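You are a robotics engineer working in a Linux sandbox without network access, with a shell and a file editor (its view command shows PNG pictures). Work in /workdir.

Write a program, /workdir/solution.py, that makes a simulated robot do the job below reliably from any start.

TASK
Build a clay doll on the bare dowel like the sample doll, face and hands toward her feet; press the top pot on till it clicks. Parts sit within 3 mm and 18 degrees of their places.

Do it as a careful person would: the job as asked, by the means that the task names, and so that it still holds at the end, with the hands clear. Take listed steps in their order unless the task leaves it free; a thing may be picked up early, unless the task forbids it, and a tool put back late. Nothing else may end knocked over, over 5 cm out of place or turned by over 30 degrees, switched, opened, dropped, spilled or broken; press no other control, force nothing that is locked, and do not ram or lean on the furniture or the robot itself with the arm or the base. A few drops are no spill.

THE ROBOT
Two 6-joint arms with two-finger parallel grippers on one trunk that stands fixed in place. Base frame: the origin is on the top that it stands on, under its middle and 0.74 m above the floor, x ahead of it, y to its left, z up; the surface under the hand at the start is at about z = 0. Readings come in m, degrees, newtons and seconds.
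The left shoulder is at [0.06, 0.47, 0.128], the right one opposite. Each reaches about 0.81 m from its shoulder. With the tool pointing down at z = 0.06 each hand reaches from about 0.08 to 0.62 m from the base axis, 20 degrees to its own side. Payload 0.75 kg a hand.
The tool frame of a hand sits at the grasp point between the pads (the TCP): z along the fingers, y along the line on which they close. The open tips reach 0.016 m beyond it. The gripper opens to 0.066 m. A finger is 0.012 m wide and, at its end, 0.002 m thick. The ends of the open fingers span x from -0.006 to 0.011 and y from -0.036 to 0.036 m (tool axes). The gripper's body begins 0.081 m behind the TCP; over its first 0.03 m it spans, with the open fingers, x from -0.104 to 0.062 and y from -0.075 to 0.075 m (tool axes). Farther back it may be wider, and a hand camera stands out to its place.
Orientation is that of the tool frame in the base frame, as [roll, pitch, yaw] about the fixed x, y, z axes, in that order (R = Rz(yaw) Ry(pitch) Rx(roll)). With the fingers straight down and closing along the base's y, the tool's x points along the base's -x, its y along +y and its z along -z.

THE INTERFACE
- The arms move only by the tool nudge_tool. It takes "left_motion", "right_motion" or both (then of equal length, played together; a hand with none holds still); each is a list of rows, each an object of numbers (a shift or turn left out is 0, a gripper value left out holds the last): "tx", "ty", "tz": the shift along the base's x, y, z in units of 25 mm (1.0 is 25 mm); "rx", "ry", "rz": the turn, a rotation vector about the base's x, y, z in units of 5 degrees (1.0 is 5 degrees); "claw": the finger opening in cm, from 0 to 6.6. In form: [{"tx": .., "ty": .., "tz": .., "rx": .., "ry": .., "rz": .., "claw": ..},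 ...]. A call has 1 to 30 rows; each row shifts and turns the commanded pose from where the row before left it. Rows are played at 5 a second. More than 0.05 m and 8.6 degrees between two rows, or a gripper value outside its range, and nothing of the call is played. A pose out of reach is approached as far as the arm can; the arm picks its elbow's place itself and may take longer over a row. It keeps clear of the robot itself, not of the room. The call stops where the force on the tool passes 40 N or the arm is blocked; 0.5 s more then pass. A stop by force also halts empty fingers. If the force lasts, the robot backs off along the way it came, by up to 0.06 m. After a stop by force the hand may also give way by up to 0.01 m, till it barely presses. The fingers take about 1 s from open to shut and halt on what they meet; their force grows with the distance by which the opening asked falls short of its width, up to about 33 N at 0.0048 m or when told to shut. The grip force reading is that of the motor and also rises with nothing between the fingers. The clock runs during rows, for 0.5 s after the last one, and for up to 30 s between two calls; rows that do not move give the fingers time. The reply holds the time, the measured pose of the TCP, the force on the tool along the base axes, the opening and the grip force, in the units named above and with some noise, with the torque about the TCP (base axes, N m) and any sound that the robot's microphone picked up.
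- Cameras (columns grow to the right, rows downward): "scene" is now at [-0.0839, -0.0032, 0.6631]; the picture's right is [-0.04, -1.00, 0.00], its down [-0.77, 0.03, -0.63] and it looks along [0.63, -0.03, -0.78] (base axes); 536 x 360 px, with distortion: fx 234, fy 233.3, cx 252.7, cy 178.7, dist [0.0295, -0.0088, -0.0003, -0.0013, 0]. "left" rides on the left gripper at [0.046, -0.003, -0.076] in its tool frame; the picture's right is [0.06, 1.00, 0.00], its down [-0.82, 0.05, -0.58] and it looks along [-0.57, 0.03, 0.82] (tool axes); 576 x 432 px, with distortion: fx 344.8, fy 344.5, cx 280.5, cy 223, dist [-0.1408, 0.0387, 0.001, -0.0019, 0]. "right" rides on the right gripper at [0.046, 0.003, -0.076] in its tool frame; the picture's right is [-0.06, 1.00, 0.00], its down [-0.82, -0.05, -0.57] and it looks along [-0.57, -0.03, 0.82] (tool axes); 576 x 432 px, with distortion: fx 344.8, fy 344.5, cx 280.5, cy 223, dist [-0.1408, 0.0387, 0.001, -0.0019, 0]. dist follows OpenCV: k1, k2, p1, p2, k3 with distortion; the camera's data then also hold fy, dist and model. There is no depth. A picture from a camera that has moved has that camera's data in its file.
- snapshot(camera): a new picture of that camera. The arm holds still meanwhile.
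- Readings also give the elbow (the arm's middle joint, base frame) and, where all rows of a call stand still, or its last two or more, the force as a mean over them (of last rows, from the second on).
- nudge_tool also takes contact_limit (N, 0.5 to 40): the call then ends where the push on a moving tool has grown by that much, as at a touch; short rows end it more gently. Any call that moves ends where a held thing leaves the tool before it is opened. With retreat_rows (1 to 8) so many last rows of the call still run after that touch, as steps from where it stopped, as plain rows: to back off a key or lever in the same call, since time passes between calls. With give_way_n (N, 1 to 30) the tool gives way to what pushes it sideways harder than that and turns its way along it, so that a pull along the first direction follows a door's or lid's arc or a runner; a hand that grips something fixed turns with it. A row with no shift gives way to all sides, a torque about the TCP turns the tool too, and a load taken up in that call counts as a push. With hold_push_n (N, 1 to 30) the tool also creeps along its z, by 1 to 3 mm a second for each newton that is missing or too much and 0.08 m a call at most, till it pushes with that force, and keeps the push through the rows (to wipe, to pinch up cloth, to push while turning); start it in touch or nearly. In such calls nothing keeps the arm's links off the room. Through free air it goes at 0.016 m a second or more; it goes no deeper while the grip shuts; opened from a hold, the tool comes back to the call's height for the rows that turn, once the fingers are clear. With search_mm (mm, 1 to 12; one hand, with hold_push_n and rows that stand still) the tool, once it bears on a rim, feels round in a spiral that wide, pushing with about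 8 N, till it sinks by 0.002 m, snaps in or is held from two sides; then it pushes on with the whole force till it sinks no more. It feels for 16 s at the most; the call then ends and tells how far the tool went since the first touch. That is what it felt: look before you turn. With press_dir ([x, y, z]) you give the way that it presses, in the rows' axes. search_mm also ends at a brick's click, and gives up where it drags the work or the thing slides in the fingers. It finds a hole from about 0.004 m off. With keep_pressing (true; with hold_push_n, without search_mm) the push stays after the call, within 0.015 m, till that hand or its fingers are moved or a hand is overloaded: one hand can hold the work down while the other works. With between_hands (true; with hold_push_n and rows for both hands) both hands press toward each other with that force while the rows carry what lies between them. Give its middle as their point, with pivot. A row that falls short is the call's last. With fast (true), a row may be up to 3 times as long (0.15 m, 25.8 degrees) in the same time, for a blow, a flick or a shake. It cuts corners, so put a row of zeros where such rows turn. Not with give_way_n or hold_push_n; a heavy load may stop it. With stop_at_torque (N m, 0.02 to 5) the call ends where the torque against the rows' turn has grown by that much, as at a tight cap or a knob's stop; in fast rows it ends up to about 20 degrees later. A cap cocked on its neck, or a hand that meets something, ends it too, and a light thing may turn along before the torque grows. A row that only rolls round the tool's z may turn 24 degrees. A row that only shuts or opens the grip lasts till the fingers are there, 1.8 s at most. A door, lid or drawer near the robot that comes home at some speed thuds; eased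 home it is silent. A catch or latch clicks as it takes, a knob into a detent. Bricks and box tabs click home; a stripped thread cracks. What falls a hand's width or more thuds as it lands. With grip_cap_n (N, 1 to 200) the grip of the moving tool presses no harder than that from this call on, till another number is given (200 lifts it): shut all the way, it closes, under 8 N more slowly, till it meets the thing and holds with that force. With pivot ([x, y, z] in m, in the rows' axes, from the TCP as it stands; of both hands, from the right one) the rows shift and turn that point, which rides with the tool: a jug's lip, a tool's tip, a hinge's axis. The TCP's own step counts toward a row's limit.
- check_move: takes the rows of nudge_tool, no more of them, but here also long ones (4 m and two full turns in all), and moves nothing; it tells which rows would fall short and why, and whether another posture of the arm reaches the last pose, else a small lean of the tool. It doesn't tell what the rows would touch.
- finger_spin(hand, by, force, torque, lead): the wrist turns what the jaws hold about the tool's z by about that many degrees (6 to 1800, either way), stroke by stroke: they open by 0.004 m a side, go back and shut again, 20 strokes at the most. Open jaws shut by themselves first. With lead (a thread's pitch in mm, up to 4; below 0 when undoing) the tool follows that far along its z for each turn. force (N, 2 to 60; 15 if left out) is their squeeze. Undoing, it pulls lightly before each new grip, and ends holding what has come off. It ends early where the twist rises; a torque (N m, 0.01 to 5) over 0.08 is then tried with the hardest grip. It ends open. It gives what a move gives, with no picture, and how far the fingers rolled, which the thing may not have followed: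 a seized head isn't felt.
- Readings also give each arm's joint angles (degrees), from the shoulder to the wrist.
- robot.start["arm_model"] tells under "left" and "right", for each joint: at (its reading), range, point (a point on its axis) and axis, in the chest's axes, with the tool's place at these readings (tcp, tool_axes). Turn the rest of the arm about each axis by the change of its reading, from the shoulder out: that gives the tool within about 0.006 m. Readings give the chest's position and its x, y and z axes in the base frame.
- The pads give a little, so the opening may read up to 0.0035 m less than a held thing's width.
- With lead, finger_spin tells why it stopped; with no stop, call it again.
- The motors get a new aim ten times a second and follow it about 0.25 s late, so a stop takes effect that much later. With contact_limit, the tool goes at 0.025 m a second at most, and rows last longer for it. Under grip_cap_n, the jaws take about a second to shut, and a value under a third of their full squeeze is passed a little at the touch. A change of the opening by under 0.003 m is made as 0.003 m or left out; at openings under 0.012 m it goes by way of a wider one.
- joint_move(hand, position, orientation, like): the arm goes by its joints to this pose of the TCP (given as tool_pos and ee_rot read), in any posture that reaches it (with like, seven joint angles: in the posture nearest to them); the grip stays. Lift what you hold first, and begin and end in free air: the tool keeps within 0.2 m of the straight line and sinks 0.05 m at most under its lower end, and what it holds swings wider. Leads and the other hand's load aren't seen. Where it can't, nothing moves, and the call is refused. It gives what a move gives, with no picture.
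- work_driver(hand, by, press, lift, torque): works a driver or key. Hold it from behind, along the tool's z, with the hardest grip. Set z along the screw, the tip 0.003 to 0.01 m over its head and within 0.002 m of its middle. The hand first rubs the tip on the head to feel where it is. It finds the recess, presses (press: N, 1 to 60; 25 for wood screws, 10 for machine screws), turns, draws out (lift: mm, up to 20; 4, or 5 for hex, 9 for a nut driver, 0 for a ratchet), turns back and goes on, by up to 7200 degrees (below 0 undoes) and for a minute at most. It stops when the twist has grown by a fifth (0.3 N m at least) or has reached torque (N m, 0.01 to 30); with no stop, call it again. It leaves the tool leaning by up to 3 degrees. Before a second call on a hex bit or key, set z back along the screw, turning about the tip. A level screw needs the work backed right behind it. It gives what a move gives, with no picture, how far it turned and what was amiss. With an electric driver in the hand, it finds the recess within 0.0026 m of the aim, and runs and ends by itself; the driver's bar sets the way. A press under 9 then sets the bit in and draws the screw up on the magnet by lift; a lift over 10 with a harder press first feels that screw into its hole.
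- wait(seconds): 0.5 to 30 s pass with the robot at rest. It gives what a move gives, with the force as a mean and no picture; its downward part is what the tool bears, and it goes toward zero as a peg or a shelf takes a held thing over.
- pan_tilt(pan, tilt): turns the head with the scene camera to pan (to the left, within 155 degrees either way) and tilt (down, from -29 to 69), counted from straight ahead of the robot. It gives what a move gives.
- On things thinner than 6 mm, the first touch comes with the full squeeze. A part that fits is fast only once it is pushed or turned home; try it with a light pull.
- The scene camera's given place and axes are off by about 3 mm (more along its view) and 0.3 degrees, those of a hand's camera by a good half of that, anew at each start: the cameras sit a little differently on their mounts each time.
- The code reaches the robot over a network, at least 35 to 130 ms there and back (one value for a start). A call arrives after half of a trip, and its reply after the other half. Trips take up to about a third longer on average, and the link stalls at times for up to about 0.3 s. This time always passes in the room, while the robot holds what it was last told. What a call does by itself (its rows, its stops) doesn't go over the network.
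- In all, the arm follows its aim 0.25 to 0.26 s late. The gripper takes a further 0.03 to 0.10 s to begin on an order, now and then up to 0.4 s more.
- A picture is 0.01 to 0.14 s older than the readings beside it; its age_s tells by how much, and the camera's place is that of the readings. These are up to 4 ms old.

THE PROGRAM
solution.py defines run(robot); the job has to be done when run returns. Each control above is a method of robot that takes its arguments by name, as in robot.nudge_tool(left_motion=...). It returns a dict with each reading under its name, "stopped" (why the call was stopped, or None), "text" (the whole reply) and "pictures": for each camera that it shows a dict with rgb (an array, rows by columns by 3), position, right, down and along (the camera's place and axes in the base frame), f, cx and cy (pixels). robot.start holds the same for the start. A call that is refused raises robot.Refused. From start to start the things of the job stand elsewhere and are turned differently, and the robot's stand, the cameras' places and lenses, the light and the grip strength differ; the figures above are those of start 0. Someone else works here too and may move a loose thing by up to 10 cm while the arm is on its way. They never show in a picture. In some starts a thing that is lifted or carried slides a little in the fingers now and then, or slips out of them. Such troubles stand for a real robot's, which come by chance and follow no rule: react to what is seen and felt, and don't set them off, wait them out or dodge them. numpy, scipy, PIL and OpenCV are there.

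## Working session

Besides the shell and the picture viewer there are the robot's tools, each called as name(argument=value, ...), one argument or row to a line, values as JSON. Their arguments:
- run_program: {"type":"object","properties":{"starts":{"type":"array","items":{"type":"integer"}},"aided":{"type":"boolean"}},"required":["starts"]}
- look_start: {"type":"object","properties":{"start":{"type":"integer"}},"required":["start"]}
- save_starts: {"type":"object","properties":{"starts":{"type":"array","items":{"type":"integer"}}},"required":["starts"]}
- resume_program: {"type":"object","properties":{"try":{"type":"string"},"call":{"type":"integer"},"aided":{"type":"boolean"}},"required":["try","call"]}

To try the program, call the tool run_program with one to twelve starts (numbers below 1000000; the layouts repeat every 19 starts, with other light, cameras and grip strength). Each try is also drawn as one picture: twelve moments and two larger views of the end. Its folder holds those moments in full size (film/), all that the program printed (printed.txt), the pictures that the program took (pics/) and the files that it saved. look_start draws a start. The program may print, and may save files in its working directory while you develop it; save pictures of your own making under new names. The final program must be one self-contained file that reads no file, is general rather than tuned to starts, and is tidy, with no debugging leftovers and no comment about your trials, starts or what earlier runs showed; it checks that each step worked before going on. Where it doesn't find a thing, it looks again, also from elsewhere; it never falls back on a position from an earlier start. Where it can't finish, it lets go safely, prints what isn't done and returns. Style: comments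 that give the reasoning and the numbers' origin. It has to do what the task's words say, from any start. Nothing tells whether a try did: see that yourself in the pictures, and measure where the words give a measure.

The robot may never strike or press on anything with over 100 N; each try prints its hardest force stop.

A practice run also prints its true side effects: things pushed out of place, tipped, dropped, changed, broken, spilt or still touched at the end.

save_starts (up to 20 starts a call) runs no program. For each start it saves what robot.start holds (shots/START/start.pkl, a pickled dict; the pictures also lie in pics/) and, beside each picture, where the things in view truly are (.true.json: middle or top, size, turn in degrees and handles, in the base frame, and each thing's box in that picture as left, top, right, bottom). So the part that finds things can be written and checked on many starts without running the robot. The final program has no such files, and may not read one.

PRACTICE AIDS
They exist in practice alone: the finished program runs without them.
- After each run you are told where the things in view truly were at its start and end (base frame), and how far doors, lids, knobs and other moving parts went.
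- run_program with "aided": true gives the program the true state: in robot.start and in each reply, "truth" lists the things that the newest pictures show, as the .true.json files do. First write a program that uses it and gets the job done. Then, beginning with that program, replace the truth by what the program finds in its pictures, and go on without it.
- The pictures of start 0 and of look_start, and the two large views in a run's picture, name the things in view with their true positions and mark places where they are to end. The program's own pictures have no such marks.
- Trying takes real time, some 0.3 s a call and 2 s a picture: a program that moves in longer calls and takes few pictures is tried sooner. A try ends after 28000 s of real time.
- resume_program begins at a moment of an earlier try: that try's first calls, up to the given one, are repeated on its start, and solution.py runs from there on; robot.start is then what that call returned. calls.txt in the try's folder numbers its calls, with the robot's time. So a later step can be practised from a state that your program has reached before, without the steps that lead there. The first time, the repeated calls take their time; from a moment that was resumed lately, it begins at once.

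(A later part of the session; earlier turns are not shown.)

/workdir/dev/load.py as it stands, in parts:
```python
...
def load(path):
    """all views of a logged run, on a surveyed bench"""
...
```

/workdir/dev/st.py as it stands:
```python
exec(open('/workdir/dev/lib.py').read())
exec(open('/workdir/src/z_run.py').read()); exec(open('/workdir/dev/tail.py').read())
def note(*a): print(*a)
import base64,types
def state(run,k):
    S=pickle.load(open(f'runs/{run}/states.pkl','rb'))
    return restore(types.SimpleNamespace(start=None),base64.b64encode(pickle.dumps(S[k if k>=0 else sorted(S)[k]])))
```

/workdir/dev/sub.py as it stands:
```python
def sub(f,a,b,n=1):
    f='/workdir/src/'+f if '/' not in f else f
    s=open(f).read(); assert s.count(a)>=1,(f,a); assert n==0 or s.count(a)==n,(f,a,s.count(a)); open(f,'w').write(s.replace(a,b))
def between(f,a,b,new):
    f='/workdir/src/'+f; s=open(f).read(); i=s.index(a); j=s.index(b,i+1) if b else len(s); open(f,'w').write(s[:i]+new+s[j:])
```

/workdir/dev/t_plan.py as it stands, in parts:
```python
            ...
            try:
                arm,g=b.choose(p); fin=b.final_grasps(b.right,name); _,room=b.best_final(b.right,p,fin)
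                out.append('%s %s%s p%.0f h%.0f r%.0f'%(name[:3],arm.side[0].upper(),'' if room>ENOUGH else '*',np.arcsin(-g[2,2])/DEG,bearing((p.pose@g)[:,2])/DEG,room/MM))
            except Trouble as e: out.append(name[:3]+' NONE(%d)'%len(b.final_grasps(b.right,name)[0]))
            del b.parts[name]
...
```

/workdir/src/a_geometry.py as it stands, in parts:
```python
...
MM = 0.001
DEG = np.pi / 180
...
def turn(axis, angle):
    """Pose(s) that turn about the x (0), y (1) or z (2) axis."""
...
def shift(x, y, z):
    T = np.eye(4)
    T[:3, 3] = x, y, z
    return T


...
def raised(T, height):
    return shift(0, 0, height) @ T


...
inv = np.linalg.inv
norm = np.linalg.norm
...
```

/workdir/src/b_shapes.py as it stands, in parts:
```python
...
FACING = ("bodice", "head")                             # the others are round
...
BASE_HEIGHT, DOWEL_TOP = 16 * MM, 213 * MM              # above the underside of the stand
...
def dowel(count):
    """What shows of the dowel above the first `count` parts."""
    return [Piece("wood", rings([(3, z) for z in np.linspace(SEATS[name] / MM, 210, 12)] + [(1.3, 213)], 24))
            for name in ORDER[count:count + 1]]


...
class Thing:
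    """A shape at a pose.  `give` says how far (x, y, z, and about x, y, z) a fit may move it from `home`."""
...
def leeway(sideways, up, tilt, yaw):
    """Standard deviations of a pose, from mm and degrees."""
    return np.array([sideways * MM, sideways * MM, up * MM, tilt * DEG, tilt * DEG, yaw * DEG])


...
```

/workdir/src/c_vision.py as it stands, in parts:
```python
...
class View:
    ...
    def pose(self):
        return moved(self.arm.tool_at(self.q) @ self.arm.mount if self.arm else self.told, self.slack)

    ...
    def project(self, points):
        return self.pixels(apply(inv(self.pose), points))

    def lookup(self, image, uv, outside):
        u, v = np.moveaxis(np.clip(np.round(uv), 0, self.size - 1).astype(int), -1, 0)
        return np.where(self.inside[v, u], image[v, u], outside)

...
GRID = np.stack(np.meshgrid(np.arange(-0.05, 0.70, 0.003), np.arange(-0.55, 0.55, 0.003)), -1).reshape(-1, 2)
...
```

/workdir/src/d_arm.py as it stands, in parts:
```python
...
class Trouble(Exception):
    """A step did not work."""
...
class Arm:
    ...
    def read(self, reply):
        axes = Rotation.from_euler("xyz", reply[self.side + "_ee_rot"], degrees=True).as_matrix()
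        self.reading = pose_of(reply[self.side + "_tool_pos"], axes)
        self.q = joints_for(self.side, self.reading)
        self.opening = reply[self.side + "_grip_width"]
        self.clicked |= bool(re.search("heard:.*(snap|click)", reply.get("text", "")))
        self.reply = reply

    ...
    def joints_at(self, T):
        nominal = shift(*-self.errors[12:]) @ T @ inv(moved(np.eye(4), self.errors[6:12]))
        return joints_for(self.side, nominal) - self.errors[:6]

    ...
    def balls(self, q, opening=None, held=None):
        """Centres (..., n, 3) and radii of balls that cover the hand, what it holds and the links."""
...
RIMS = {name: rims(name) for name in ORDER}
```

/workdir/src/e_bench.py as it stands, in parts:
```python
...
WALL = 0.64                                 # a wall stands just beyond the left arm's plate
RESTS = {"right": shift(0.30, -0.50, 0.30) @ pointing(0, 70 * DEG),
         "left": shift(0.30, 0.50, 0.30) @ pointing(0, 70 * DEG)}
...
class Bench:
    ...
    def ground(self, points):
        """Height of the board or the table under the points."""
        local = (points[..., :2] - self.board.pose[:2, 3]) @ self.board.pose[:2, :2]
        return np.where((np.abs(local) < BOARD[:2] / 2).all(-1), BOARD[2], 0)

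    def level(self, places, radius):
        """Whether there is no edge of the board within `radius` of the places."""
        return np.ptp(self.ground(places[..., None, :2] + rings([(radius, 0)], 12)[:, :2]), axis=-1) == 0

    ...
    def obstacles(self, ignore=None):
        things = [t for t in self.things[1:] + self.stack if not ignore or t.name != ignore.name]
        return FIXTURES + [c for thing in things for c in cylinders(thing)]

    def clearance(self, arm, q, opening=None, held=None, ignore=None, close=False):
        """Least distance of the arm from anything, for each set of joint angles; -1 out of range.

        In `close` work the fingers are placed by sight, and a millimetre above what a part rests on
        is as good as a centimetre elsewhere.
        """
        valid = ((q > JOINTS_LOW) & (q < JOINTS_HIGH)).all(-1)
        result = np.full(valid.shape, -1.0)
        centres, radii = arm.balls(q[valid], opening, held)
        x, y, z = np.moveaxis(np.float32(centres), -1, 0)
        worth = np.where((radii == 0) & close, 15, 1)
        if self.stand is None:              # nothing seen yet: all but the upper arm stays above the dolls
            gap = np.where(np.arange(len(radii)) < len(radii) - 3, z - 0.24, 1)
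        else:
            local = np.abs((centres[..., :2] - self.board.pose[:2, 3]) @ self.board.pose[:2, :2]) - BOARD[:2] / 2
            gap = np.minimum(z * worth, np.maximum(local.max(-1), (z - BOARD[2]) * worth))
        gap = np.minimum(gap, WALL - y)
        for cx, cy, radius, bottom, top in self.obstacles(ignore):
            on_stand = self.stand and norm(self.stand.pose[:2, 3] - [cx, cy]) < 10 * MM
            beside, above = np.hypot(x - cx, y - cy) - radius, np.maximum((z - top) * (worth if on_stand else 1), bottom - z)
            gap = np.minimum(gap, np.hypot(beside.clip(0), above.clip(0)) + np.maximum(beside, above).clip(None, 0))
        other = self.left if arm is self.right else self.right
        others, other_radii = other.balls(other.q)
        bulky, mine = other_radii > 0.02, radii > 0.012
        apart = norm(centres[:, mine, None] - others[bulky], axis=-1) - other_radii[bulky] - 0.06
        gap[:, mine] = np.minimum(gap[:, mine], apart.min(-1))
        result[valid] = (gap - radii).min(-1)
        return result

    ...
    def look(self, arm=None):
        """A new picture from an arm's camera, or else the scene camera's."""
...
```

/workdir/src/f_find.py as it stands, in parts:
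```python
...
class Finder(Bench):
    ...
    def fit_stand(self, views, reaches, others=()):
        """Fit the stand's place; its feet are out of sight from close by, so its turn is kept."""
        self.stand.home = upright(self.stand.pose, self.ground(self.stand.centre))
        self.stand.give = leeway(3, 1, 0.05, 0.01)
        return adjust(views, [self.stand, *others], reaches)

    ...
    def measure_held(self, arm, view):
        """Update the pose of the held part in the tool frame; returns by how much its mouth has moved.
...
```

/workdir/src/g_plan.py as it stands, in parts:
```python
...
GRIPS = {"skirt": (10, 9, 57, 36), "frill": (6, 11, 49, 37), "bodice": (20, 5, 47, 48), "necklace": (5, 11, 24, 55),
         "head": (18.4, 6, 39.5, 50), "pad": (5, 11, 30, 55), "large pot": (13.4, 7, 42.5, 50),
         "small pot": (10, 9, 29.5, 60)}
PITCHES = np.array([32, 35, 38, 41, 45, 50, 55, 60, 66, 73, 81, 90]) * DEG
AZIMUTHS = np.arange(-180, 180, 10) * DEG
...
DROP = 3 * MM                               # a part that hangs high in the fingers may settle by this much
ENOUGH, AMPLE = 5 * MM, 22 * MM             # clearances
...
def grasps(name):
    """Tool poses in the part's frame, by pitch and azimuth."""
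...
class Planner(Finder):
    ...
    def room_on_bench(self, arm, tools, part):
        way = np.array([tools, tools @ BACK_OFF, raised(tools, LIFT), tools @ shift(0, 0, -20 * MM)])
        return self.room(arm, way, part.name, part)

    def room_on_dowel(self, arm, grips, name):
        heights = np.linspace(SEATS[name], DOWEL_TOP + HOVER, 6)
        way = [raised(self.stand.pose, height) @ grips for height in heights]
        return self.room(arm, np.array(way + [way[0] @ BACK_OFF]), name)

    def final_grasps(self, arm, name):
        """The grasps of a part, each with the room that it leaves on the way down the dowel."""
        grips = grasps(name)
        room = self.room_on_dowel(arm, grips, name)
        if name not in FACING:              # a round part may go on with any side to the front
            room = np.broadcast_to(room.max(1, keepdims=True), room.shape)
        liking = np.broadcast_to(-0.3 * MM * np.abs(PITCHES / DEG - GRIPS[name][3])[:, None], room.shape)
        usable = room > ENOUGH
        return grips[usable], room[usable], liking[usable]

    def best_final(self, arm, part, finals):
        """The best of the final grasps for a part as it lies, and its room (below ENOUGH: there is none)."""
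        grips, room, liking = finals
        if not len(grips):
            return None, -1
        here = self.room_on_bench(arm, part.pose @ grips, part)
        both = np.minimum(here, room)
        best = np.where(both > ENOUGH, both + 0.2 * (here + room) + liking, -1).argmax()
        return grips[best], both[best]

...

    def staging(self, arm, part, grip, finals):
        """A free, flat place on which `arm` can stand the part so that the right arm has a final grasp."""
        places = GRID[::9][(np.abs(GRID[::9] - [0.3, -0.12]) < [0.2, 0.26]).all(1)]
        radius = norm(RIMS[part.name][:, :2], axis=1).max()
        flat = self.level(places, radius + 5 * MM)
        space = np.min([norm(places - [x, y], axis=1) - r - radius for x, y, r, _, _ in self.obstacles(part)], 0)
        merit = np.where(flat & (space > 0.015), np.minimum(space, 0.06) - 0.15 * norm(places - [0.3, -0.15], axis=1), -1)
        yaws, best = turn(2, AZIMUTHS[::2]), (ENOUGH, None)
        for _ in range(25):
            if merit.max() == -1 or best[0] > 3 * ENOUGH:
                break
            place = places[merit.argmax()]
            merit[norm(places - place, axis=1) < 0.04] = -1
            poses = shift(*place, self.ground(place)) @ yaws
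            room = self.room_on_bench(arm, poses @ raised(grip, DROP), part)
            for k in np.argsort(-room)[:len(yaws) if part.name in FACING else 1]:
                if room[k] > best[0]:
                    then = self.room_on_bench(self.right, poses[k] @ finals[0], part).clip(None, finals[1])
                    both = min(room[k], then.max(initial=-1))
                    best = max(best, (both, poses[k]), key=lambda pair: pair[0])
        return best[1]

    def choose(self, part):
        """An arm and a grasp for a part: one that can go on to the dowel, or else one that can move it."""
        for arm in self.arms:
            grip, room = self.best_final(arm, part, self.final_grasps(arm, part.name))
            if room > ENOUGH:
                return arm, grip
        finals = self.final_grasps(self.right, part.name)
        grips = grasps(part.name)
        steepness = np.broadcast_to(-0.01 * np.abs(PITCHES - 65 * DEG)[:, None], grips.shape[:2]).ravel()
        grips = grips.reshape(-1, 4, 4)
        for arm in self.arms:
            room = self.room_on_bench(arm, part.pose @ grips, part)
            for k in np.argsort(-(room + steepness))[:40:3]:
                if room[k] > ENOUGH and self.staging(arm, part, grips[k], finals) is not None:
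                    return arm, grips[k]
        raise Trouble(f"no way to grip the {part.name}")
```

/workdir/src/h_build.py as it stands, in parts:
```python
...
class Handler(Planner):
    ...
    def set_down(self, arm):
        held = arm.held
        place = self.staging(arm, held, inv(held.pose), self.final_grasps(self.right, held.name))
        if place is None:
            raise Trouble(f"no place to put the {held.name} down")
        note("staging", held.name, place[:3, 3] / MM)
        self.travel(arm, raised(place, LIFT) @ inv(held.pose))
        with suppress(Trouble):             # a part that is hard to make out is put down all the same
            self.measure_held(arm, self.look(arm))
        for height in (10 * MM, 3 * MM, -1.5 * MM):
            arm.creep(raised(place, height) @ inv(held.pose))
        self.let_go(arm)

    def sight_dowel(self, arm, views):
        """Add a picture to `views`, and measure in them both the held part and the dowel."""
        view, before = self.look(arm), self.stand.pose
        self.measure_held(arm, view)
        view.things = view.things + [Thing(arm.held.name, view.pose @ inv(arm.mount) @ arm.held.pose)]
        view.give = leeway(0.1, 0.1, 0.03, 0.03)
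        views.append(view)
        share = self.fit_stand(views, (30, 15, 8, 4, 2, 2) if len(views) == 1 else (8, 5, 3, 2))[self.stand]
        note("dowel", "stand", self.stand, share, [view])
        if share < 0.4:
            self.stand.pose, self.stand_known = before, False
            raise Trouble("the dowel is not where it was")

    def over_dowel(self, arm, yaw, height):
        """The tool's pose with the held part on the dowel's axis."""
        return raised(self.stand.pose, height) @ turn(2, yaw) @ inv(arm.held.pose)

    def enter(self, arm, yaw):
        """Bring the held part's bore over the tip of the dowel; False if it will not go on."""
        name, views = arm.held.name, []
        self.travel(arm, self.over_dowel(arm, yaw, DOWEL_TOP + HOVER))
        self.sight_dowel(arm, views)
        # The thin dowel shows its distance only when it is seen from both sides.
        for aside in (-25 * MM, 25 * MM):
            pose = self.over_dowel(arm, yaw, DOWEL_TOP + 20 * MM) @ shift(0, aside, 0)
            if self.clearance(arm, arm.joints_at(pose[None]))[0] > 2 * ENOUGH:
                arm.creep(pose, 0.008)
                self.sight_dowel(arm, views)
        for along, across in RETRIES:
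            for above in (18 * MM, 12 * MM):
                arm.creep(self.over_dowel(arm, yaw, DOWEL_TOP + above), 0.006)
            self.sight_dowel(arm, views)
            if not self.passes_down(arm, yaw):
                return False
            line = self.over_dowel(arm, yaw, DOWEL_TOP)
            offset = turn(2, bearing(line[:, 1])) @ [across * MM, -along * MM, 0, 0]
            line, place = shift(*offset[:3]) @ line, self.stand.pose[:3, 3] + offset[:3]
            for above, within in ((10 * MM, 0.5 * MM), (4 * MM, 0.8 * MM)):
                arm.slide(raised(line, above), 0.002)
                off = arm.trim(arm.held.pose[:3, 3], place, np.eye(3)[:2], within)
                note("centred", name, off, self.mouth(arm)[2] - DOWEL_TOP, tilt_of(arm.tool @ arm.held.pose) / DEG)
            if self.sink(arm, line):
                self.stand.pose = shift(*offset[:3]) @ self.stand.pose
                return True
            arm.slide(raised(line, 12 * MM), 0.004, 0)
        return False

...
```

```bash
cd /workdir; cat > /tmp/e.py <<'E'
exec(open('dev/sub.py').read())
between('g_plan.py',"    def staging(",None,'''    def staging(self, arm, part, grip, finals):
        """The best free, flat place on which `arm` can stand the part, and the room for a final grasp from there.

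        If none offers such a grasp, it is the one nearest to the middle of the right arm's field.
        """
        radius = norm(RIMS[part.name][:, :2], axis=1).max()
        places = GRID[::9][(GRID[::9, 0] > 0.1) & (GRID[::9, 0] + radius < self.board.pose[0, 3] + TABLE_END)]
        space = np.min([norm(places - [x, y], axis=1) - r - radius for x, y, r, _, _ in self.obstacles(part)], 0)
        merit = np.minimum(space, 0.06) - 0.15 * norm(places - [0.3, -0.15], axis=1)
        merit[~self.level(places, radius + 5 * MM) | (space < 0.015) | (np.abs(places[:, 1]) > 0.4)] = -1
        yaws, best, tried = turn(2, AZIMUTHS[::2]), (None, -1), 0
        while merit.max() > -1 and tried < 20 and best[1] < 3 * ENOUGH:
            place = places[merit.argmax()]
            merit[norm(places - place, axis=1) < 0.04] = -1
            poses = shift(*place, self.ground(place)) @ yaws
            room = self.room_on_bench(arm, poses @ raised(grip, DROP), part)
            tried += room.max() > ENOUGH
            for k in np.argsort(-room)[:len(yaws) if part.name in FACING else 1]:
                if room[k] > max(best[1], ENOUGH):
                    then = max(self.best_final(each, Thing(part.name, poses[k]), finals)[1] for each in self.arms)
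                    best = max(best, (poses[k], np.clip(then, 0, room[k])), key=lambda pair: pair[1])
        return best

    def choose(self, part):
        """An arm and a grasp for a part: one that can go on to the dowel, or else one that can move it."""
        finals = self.final_grasps(part.name)
        for arm in self.arms:
            grip, room = self.best_final(arm, part, finals)
            if room > ENOUGH:
                return arm, grip
        grips = grasps(part.name)
        steepness = np.broadcast_to(-0.01 * np.abs(PITCHES - 65 * DEG)[:, None], grips.shape[:2]).ravel()
        grips, best = grips.reshape(-1, 4, 4), (0, None, None)
        for arm in self.arms:
            room = self.room_on_bench(arm, part.pose @ grips, part)
            merit = np.where(room > 0, np.minimum(room, room * 5 - 4 * ENOUGH) + steepness, -1)
            while merit.max() > -1 and best[0] < 2 * ENOUGH:
                k = merit.argmax()
                merit[grips[:, :3, 2] @ grips[k, :3, 2] > np.cos(20 * DEG)] = -1
                place, then = self.staging(arm, part, grips[k], finals)
                if place is not None:
                    worth = min(room[k], ENOUGH) + min(then, ENOUGH)
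                    best = max(best, (worth, arm, grips[k]), key=lambda entry: entry[0])
        if best[1] is None:
            raise Trouble(f"no way to grip the {part.name}")
        return best[1:]
''')
between('g_plan.py',"    def final_grasps(","        if not len(grips):",'''    def final_grasps(self, name):
        """For each arm, the grasps of a part that leave room on the way down the dowel, with that room."""
        grips, finals = grasps(name), {}
        for arm in self.arms:
            room = self.room_on_dowel(arm, grips, name)
            if name not in FACING:          # a round part may go on with any side to the front
                room = np.broadcast_to(room.max(1, keepdims=True), room.shape)
            liking = np.broadcast_to(-0.3 * MM * np.abs(PITCHES / DEG - GRIPS[name][3])[:, None], room.shape)
            finals[arm] = grips[room > ENOUGH], room[room > ENOUGH], liking[room > ENOUGH]
        return finals

    def best_final(self, arm, part, finals):
        """The best of the final grasps for a part as it lies, and its room (below ENOUGH: there is none)."""
        grips, room, liking = finals[arm]
''')
sub('h_build.py',"place = self.staging(arm, held, inv(held.pose), self.final_grasps(self.right, held.name))","place, _ = self.staging(arm, held, inv(held.pose), self.final_grasps(held.name))")
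sub('e_bench.py',"RESTS = {","TABLE_END = 0.17                            # the table runs on at least this far from the board's middle\nRESTS = {")
sub('e_bench.py',"others, other_radii = other.balls(other.q)","others, other_radii = other.balls(other.joints_at(RESTS[other.side]) if close else other.q)")
sub('e_bench.py','''In `close` work the fingers are placed by sight, and a millimetre above what a part rests on
        is as good as a centimetre elsewhere.''','''In `close` work the other arm rests and the fingers are placed by sight, so that a millimetre
        above what a part rests on is as good as a centimetre elsewhere.''')
sub('/workdir/dev/t_plan.py',"fin=b.final_grasps(b.right,name); _,room=b.best_final(b.right,p,fin)","fin=b.final_grasps(name); _,room=b.best_final(arm,p,fin)")
sub('/workdir/dev/t_plan.py',"len(b.final_grasps(b.right,name)[0])","len(b.final_grasps(name)[b.right][0])")
E
python3 /tmp/e.py; nproc; cat > /tmp/t6.py <<'E'
exec(open('dev/st.py').read())
b=state('026_start1',313); p=b.parts['head']
D=pickle.load(open('runs/026_start1/dump.pkl','rb'))
p.pose=[d for d in D if d[1]=='posed' and d[2]=='head'][-1][3]
t=time.time(); a,g=b.choose(p); print(a.side,np.arcsin(-g[2,2])/DEG,b.staging(a,p,g,b.final_grasps('head')),time.time()-t)
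E
python3 /tmp/t6.py; export OMP_NUM_THREADS=1; seq 0 18 | xargs -P 4 -n 5 python3 dev/t_plan.py | sort -n; awk '$1>=205 && $1<=218' runs/026_start1/notes.txt | cut -c1-170; awk '$1>=143 && $1<=153' runs/026_start4/notes.txt | cut -c1-170; python3 dev/mont.py /tmp/a.png 2 1 runs/026_start1/n217_dowel* runs/026_start4/n152_dowel*
```

```text
2
left 49.999999999999986 (array([[-0.17, -0.98,  0.  ,  0.3 ],
       [ 0.98, -0.17,  0.  , -0.14],
       [ 0.  ,  0.  ,  1.  ,  0.01],
       [ 0.  ,  0.  ,  0.  ,  1.  ]]), np.float64(0.019538244010441387)) 0.49988722801208496
0 [0.34 0.03] 6s ski R p35 h-67 r21 | fri R p35 h18 r21 | bod R* p55 h25 r-1000 | nec R p55 h70 r19 | hea R p50 h-11 r22 | pad L p73 h86 r19 | lar R p50 h118 r22 | sma R p60 h-52 r22
1 [0.24 0.03] 9s ski R p35 h149 r16 | fri L p35 h-149 r21 | bod R p45 h116 r22 | nec R p66 h15 r13 | hea L p50 h163 r13 | pad R p73 h11 r20 | lar R p50 h83 r22 | sma R p60 h-23 r22
2 [ 0.24 -0.07] 9s ski R p35 h-32 r13 | fri L p38 h-61 r15 | bod R p45 h-42 r22 | nec R p55 h108 r19 | hea R p66 h69 r19 | pad R p55 h-94 r22 | lar R p50 h10 r22 | sma R p60 h123 r22
3 [ 0.24 -0.02] 9s ski R p38 h142 r9 | fri R p35 h-4 r6 | bod R p45 h-180 r22 | nec R p55 h128 r19 | hea R p50 h3 r22 | pad R p55 h-24 r22 | lar R p50 h9 r22 | sma R p60 h140 r22
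4 [0.34 0.03] 5s ski R p35 h82 r18 | fri R p38 h108 r15 | bod R p35 h32 r14 | nec R p55 h-25 r19 | hea R p50 h50 r22 | pad R p55 h-48 r22 | lar R p50 h87 r22 | sma R p60 h-166 r22
5 [0.18 0.03] 10s ski R p38 h91 r14 | fri L p38 h-60 r15 | bod R* p66 h-55 r-1000 | nec R p55 h-180 r19 | hea R p35 h101 r19 | pad R p55 h13 r22 | lar R p55 h100 r22 | sma R p60 h93 r22
6 [0.34 0.03] 7s ski R p35 h-37 r13 | fri L p35 h-133 r21 | bod R p45 h-54 r22 | nec R p55 h106 r19 | hea R* p60 h35 r-1000 | pad R p55 h12 r22 | lar R p50 h87 r22 | sma R p60 h88 r22
7 [0.24 0.03] 9s ski R p38 h119 r13 | fri R p38 h102 r15 | bod R p45 h131 r22 | nec R p55 h79 r19 | hea L p60 h-159 r18 | pad R p55 h116 r22 | lar R p55 h100 r22 | sma R p60 h95 r22
8 [0.18 0.03] 9s ski R p38 h97 r14 | fri R p35 h117 r12 | bod R* p66 h33 r-1000 | nec R p55 h90 r19 | hea L p60 h162 r22 | pad R p55 h-38 r22 | lar R p50 h108 r9 | sma R p60 h110 r22
9 [0.28 0.03] 5s ski R p38 h43 r14 | fri R p38 h-1 r15 | bod R p55 h91 r13 | nec R p55 h127 r19 | hea L p50 h-87 r17 | pad R p66 h11 r18 | lar R p50 h10 r22 | sma R p60 h-178 r22
10 [0.34 0.03] 7s ski R p35 h75 r12 | fri L p35 h-6 r14 | bod R p45 h97 r22 | nec R p60 h88 r19 | hea R p66 h-50 r17 | pad L p73 h15 r22 | lar R p50 h119 r22 | sma R p60 h-1 r22
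11 [0.18 0.03] 9s ski R p38 h132 r14 | fri R p35 h130 r17 | bod R p50 h-1 r19 | nec R p55 h130 r19 | hea L p60 h-180 r22 | pad L p66 h-94 r17 | lar R p50 h126 r22 | sma R p60 h0 r22
12 [ 0.19 -0.07] 7s ski R p38 h119 r13 | fri R p38 h145 r14 | bod R p50 h157 r14 | nec R p38 h53 r7 | hea R p50 h85 r22 | pad R p55 h88 r22 | lar R p50 h43 r22 | sma R p90 h54 r18
13 [ 0.24 -0.02] 9s ski R p35 h-64 r19 | fri R p38 h133 r15 | bod R p45 h-33 r22 | nec R p55 h-0 r16 | hea R p41 h53 r17 | pad R p55 h-36 r22 | lar R p50 h96 r22 | sma R p60 h-44 r22
14 [ 0.28 -0.02] 7s ski R p35 h135 r13 | fri R p35 h18 r12 | bod R* p66 h-11 r-1000 | nec R p55 h123 r19 | hea L p45 h30 r20 | pad R p55 h83 r22 | lar R p50 h-46 r22 | sma R p60 h25 r22
15 [0.28 0.03] 9s ski R p35 h-28 r21 | fri R p38 h41 r15 | bod R p50 h-69 r19 | nec R p55 h78 r19 | hea L p50 h-118 r11 | pad R p55 h1 r22 | lar R p50 h10 r22 | sma R p60 h7 r22
16 [0.18 0.03] 9s ski R p35 h20 r15 | fri R p35 h142 r17 | bod R p50 h-59 r19 | nec R p55 h98 r19 | hea L p73 h-66 r17 | pad R p55 h-34 r22 | lar R p50 h10 r22 | sma R p60 h68 r22
17 [ 0.28 -0.02] 8s ski R p35 h137 r21 | fri R p38 h111 r14 | bod R p45 h-35 r22 | nec R p55 h88 r19 | hea R p45 h84 r15 | pad R p55 h176 r22 | lar R p50 h83 r22 | sma R p60 h13 r22
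18 [ 0.18 -0.02] 9s ski R p38 h141 r14 | fri L p38 h-11 r12 | bod R p50 h-40 r19 | nec R p55 h111 r19 | hea R p60 h-167 r22 | pad R p55 h72 r22 | lar R p50 h94 r22 | sma R p60 h-15 r22
206 stock  [1.1 0.9 -0.3 -0.0 0.1 0.2]
207 near necklace 0.71 [158.5 7.3 0.0] tilt 0.0 yaw 5 moved [-0.1 0.1 0.1 -0.0 -0.0 0.4] TRUE [155.0 7.0 5.0] tilt 0 yaw -175
208 stock  [1.1 0.2 0.5 -0.2 0.1 -0.1]
209 near necklace 0.73 [158.7 7.3 0.1] tilt 0.0 yaw 5 moved [0.1 0.2 0.2 -0.0 -0.0 0.7] TRUE [155.0 7.0 5.0] tilt 0 yaw -175
212 at necklace [0.2 -0.3 -0.2 0.1 -0.0 -0.0]
213 gripped necklace 23.80
215 fits necklace 0.59 [70.3 71.5 57.7] [0.5 -0.0 -1.3 0.3 0.1 -0.2]
215 held necklace 0.72 [156.5 6.7 22.5] tilt 1.1 yaw 5 moved [0.0 0.0 0.0 0.0 0.0 0.0] TRUE [155.0 6.0 26.0] tilt 1 yaw -175
216 stock  [1.1 0.1 -2.4 -0.4 0.3 -0.2]
217 fits necklace 0.67 [67.4 67.4 64.2] [-0.0 -0.0 0.0 0.1 -0.0 0.2]
217 held necklace 0.67 [241.1 28.0 247.1] tilt 0.4 yaw 79 moved [0.1 -0.0 0.0 0.3 0.0 0.2] TRUE [238.0 30.0 250.0] tilt 1 yaw -101
217 dowel stand 0.26 [239.0 30.1 9.1] tilt 0.0 yaw -0 moved [-1.0 2.1 0.1 -0.0 -0.0 0.0] TRUE [237.0 29.0 115.0] tilt 0 yaw 0
217 TROUBLE necklace the dowel is not where it was
143 near bodice 0.71 [412.0 -141.3 8.5] tilt 0.0 yaw -59 moved [-0.0 0.1 -0.1 0.0 -0.0 -0.7] TRUE [407.0 -151.0 27.0] tilt 0 yaw -58
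146 at bodice [0.2 0.1 0.4 0.4 0.0 -0.4]
147 gripped bodice 40.30
149 fits bodice 0.72 [67.7 68.0 71.9] [-0.1 0.1 0.2 -0.3 -0.5 -0.1]
149 held bodice 0.72 [412.2 -143.9 31.4] tilt 0.9 yaw -58 moved [-0.4 0.4 -0.0 -1.3 -0.0 0.7] TRUE [408.0 -154.0 50.0] tilt 0 yaw -59
151 stock  [-0.5 1.0 2.1 0.1 -0.2 -0.2]
152 fits bodice 0.67 [68.3 67.3 67.7] [-0.0 0.0 0.0 -0.0 -0.0 0.1]
152 held bodice 0.67 [348.9 36.9 252.5] tilt 0.4 yaw 0 moved [-0.3 0.4 -0.2 -1.3 -0.0 0.5] TRUE [345.0 32.0 270.0] tilt 1 yaw 0
152 dowel stand 0.00 [349.2 35.9 9.0] tilt 0.0 yaw 0 moved [0.0 0.0 0.0 -0.0 -0.0 0.0] TRUE [340.0 31.0 115.0] tilt 0 yaw 0
152 TROUBLE bodice the dowel is not where it was
```

View /tmp/a.png

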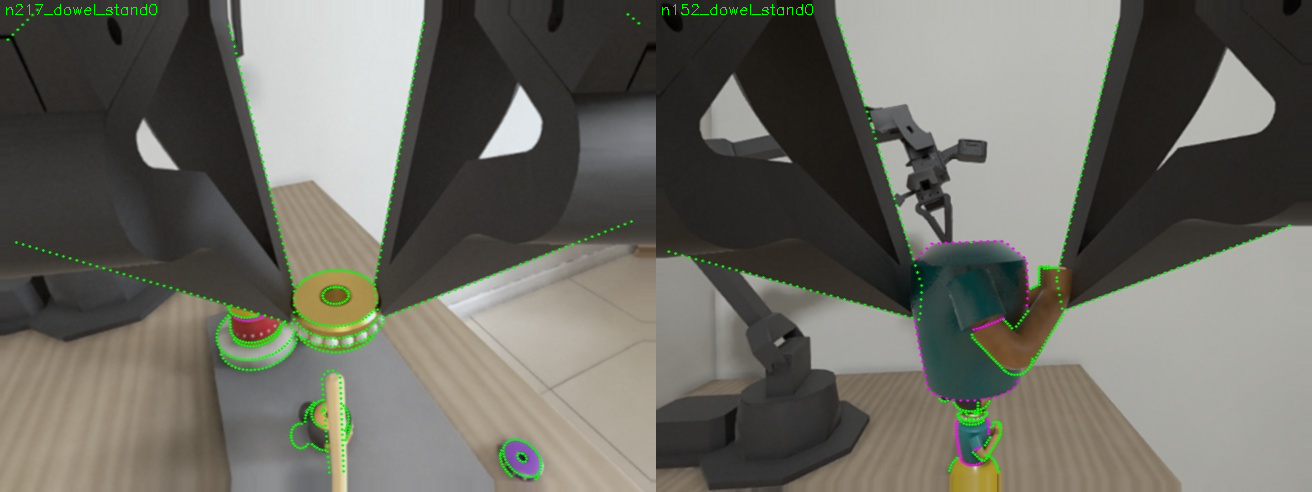

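```bash
cd /workdir; cat > /tmp/e.py <<'E'
exec(open('dev/sub.py').read())
between('h_build.py',"    def sight_dowel(","    def over_dowel(",'''    def sight_dowel(self, arm, views):
        """Take a picture, and measure in it and the earlier `views` both the held part and the dowel."""
        view, before = self.look(arm), self.stand.pose
        self.measure_held(arm, view)
        if not view.lookup(view.inside, view.project(before[:3, 3] + [0, 0, DOWEL_TOP - 6 * MM]), False):
            return                          # under a tall part the tip comes into the picture only later
        view.things = view.things + [Thing(arm.held.name, view.pose @ inv(arm.mount) @ arm.held.pose)]
        view.give = leeway(0.1, 0.1, 0.03, 0.03)
        views.append(view)
        # A fit may catch only one side of so thin a rod, so it is begun from several places.
        for aside in (0, 2, -2, 4, -4, 6, -6, 9, -9, 12, -12):
            self.stand.pose = shift(*aside * MM * view.pose[:2, 0], 0) @ before
            share = self.fit_stand(views, (8, 5, 3, 2, 2))[self.stand]
            note("dowel", "stand", self.stand, share, [view])
            if share > 0.45:
                return
        self.stand.pose, self.stand_known = before, False
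        raise Trouble("the dowel is not where it was")

''')
sub('h_build.py',"DOWEL_TOP + 20 * MM) @ shift(0, aside, 0)","DOWEL_TOP + 17 * MM) @ shift(0, aside, 0)")
E
python3 /tmp/e.py; grep -h " dowel stand" runs/026*/notes.txt | awk '{print int($4*10)}' | sort | uniq -c; for s in 0 2 4 5 7; do echo == $s; grep -E "^[0-9]+ (snap|pressed small|pressing small|rel small|chose small)" runs/026_start$s/notes.txt | cut -d' ' -f2,5- | cut -c1-110; done
```

```text
      1 0
     25 10
      1 2
      3 5
     11 6
     20 7
     33 8
     83 9
== 0
chose right 60.00 -60.63
snap [-1.9 -3.2 203.1] 18.00 [-3.4 -4.2 6.2] 0.00
snap [-1.9 -2.7 202.9] 21.00 [-0.7 -1.5 9.2] 0.00
snap [-1.7 -2.2 202.8] 24.00 [2.1 4.4 14.3] 0.00
snap [-1.5 -1.9 202.7] 27.00 [2.6 6.9 17.6] 0.00
snap [-2.0 -2.3 202.5] 30.00 [-1.9 -1.9 14.4] 0.00
snap [-1.8 -2.4 202.0] 33.00 [-0.2 1.0 17.1] 0.00
rel [-0.5 0.5 2.8 0.6 1.3 7.4]
pressing right 60.00 0.22 [-0.5 -1.1 0.0] 201.99
pressed 202.44 -1.92 [4.9 11.4 6.9] [0.3 0.8] 0.00
pressed 202.23 0.87 [0.0 2.0 3.4] [-0.0 0.5] 0.00
pressed 202.80 3.54 [-3.4 -6.9 -0.3] [-0.4 -1.6] 0.00
pressed 202.18 6.57 [-4.2 -7.9 0.6] [0.0 0.4] 0.00
pressed 202.25 9.22 [1.6 4.5 10.6] [0.7 0.8] 0.00
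pressed 202.03 11.89 [0.7 2.2 10.7] [0.5 0.7] 0.00
pressed 200.98 14.44 [-3.8 -5.6 6.5] [-0.0 0.4] 0.00
pressed 200.27 16.35 [-1.3 0.2 10.6] [1.1 2.2] 0.00
pressed 200.05 18.94 [-3.2 -4.6 9.8] [0.7 1.0] 0.00
pressed 199.78 21.41 [-0.6 -1.5 12.9] [0.3 0.9] 0.00
pressed 199.73 23.71 [1.7 6.1 20.6] [0.4 1.1] 0.00
pressed 199.57 26.71 [-3.8 -6.4 14.2] [0.2 0.9] 0.00
pressed 199.57 29.62 [0.1 -1.7 20.0] [0.3 1.0] 0.00
pressed 199.56 32.53 [1.7 5.5 25.2] [0.3 1.0] 0.00
pressed 199.56 35.42 [-2.8 -3.8 22.5] [0.4 1.0] 0.00
pressed 199.56 38.00 [-0.1 1.8 27.3] [0.4 1.0] 0.00
pressed 199.57 38.00 [-2.2 -5.5 22.7] [0.3 1.0] 0.00
rel [-0.7 0.0 1.9 2.5 7.4 -0.7]
pressing right 60.00 0.20 [2.4 -1.5 0.0] 200.48
pressed 201.36 -1.70 [5.4 10.3 7.6] [3.0 -0.4] 1.00
rel [-0.4 0.0 1.8 0.8 0.8 5.0]
== 2
chose right 60.00 -17.19
snap [0.2 -0.0 202.2] 18.00 [-2.2 -8.8 15.0] 1.00
rel [-0.0 0.3 0.8 0.5 0.6 6.0]
== 4
chose right 60.00 -156.65
snap [-0.3 -0.4 202.6] 18.00 [-2.0 -3.1 6.5] 0.00
snap [-0.3 -0.5 202.5] 21.00 [-3.2 -5.1 8.2] 0.00
snap [-0.2 -0.4 202.5] 24.00 [-0.9 -1.5 10.6] 0.00
snap [-0.1 -0.2 202.4] 27.00 [2.0 6.2 17.7] 0.00
snap [-0.1 -0.4 202.3] 30.00 [-3.4 -5.5 12.8] 0.00
snap [-0.4 -0.0 201.9] 33.00 [0.5 4.2 19.7] 0.00
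rel [0.2 0.2 2.4 -0.0 0.8 -1.2]
pressing right 60.00 0.56 [0.3 0.0 0.0] 202.24
pressed 203.03 -1.87 [5.6 12.0 6.4] [1.4 -0.1] 0.00
pressed 203.44 1.09 [-2.3 -3.1 -0.6] [0.6 -2.4] 0.00
pressed 203.08 4.34 [-3.9 -7.3 -2.3] [0.6 -2.9] 0.00
pressed 202.51 7.38 [-6.2 -9.4 -0.1] [0.4 -1.2] 0.00
pressed 202.25 10.05 [-5.8 -10.0 2.0] [1.0 0.3] 0.00
pressed 202.18 12.55 [-4.0 -6.5 5.9] [1.6 1.2] 0.00
pressed 201.84 14.99 [-3.0 -2.6 8.0] [0.9 0.9] 0.00
pressed 201.55 17.90 [1.8 4.9 15.4] [1.6 2.5] 0.00
pressed 200.98 20.60 [1.8 5.5 16.2] [0.3 1.2] 0.00
pressed 200.79 22.97 [2.7 5.4 18.2] [0.3 1.2] 0.00
pressed 200.24 25.95 [-0.9 0.6 15.5] [-0.0 1.0] 0.00
pressed 200.15 28.60 [-1.2 -0.9 16.8] [-0.1 0.8] 0.00
pressed 200.14 31.20 [-5.7 -6.6 13.9] [-0.4 -0.0] 0.00
pressed 200.12 33.80 [-1.4 2.3 21.8] [-0.2 0.3] 0.00
pressed 200.04 36.38 [-2.7 -2.0 21.4] [-0.1 0.2] 0.00
pressed 200.03 38.00 [-4.8 -4.9 21.9] [0.0 0.4] 0.00
pressed 199.77 38.00 [-4.3 -3.4 20.7] [0.7 0.8] 0.00
rel [-0.1 0.4 1.0 0.3 1.5 -8.6]
== 5
chose right 60.00 125.90
snap [-0.5 0.4 202.0] 12.89 [0.3 1.2 9.1] 0.00
snap [-0.4 0.4 202.0] 15.89 [-0.9 -2.8 8.9] 0.00
snap [-0.4 0.5 202.0] 18.89 [-1.8 -6.8 8.6] 0.00
snap [-0.3 0.5 201.9] 21.89 [-2.9 -7.1 11.1] 0.00
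snap [-0.2 0.7 201.9] 24.89 [-1.3 -0.7 14.2] 0.00
snap [-0.2 0.8 202.0] 27.89 [-2.6 -1.8 18.8] 0.00
snap [-0.1 0.7 202.0] 30.89 [-2.0 -3.6 17.6] 0.00
snap [-0.2 0.9 202.0] 33.00 [-0.8 -0.9 21.6] 0.00
rel [-0.1 0.2 2.8 1.0 0.4 -1.2]
pressing right 66.00 0.27 [0.1 -0.2 0.0] 203.12
pressed 202.97 -2.34 [2.7 12.6 6.6] [-0.6 0.6] 0.00
pressed 203.01 0.60 [0.3 2.0 1.1] [-1.2 -1.6] 0.00
pressed 202.81 3.58 [-2.8 -9.4 -2.3] [-1.6 -3.7] 0.00
pressed 202.77 6.43 [-2.4 -9.1 2.3] [-1.4 -2.1] 0.00
pressed 203.52 10.01 [0.0 0.9 9.2] [-0.3 1.0] 0.00
pressed 202.89 14.10 [-3.2 -9.6 7.1] [-0.8 -0.5] 0.00
pressed 202.99 17.75 [-1.9 -5.3 13.3] [-0.5 0.2] 0.00
pressed 202.94 21.47 [-1.8 -3.3 15.9] [0.4 1.0] 0.00
pressed 202.55 25.14 [-0.9 -2.4 17.0] [0.3 -0.1] 0.00
pressed 202.38 28.54 [-2.2 -5.7 18.4] [-0.4 -0.7] 0.00
pressed 201.95 31.83 [-0.2 1.7 25.4] [0.2 0.6] 1.00
rel [-0.0 0.1 0.8 -5.3 -1.7 0.1]
== 7
chose right 60.00 176.08
snap [0.2 -1.0 203.8] 18.00 [-2.5 -4.9 12.3] 0.00
snap [0.2 -1.1 203.6] 21.00 [-2.0 -4.7 13.0] 0.00
snap [0.4 -0.9 203.5] 24.00 [-2.2 -6.2 14.9] 0.00
snap [0.0 -0.6 198.1] 27.00 [-1.2 0.1 16.4] 1.00
rel [0.2 0.3 1.2 0.5 0.9 6.4]
```

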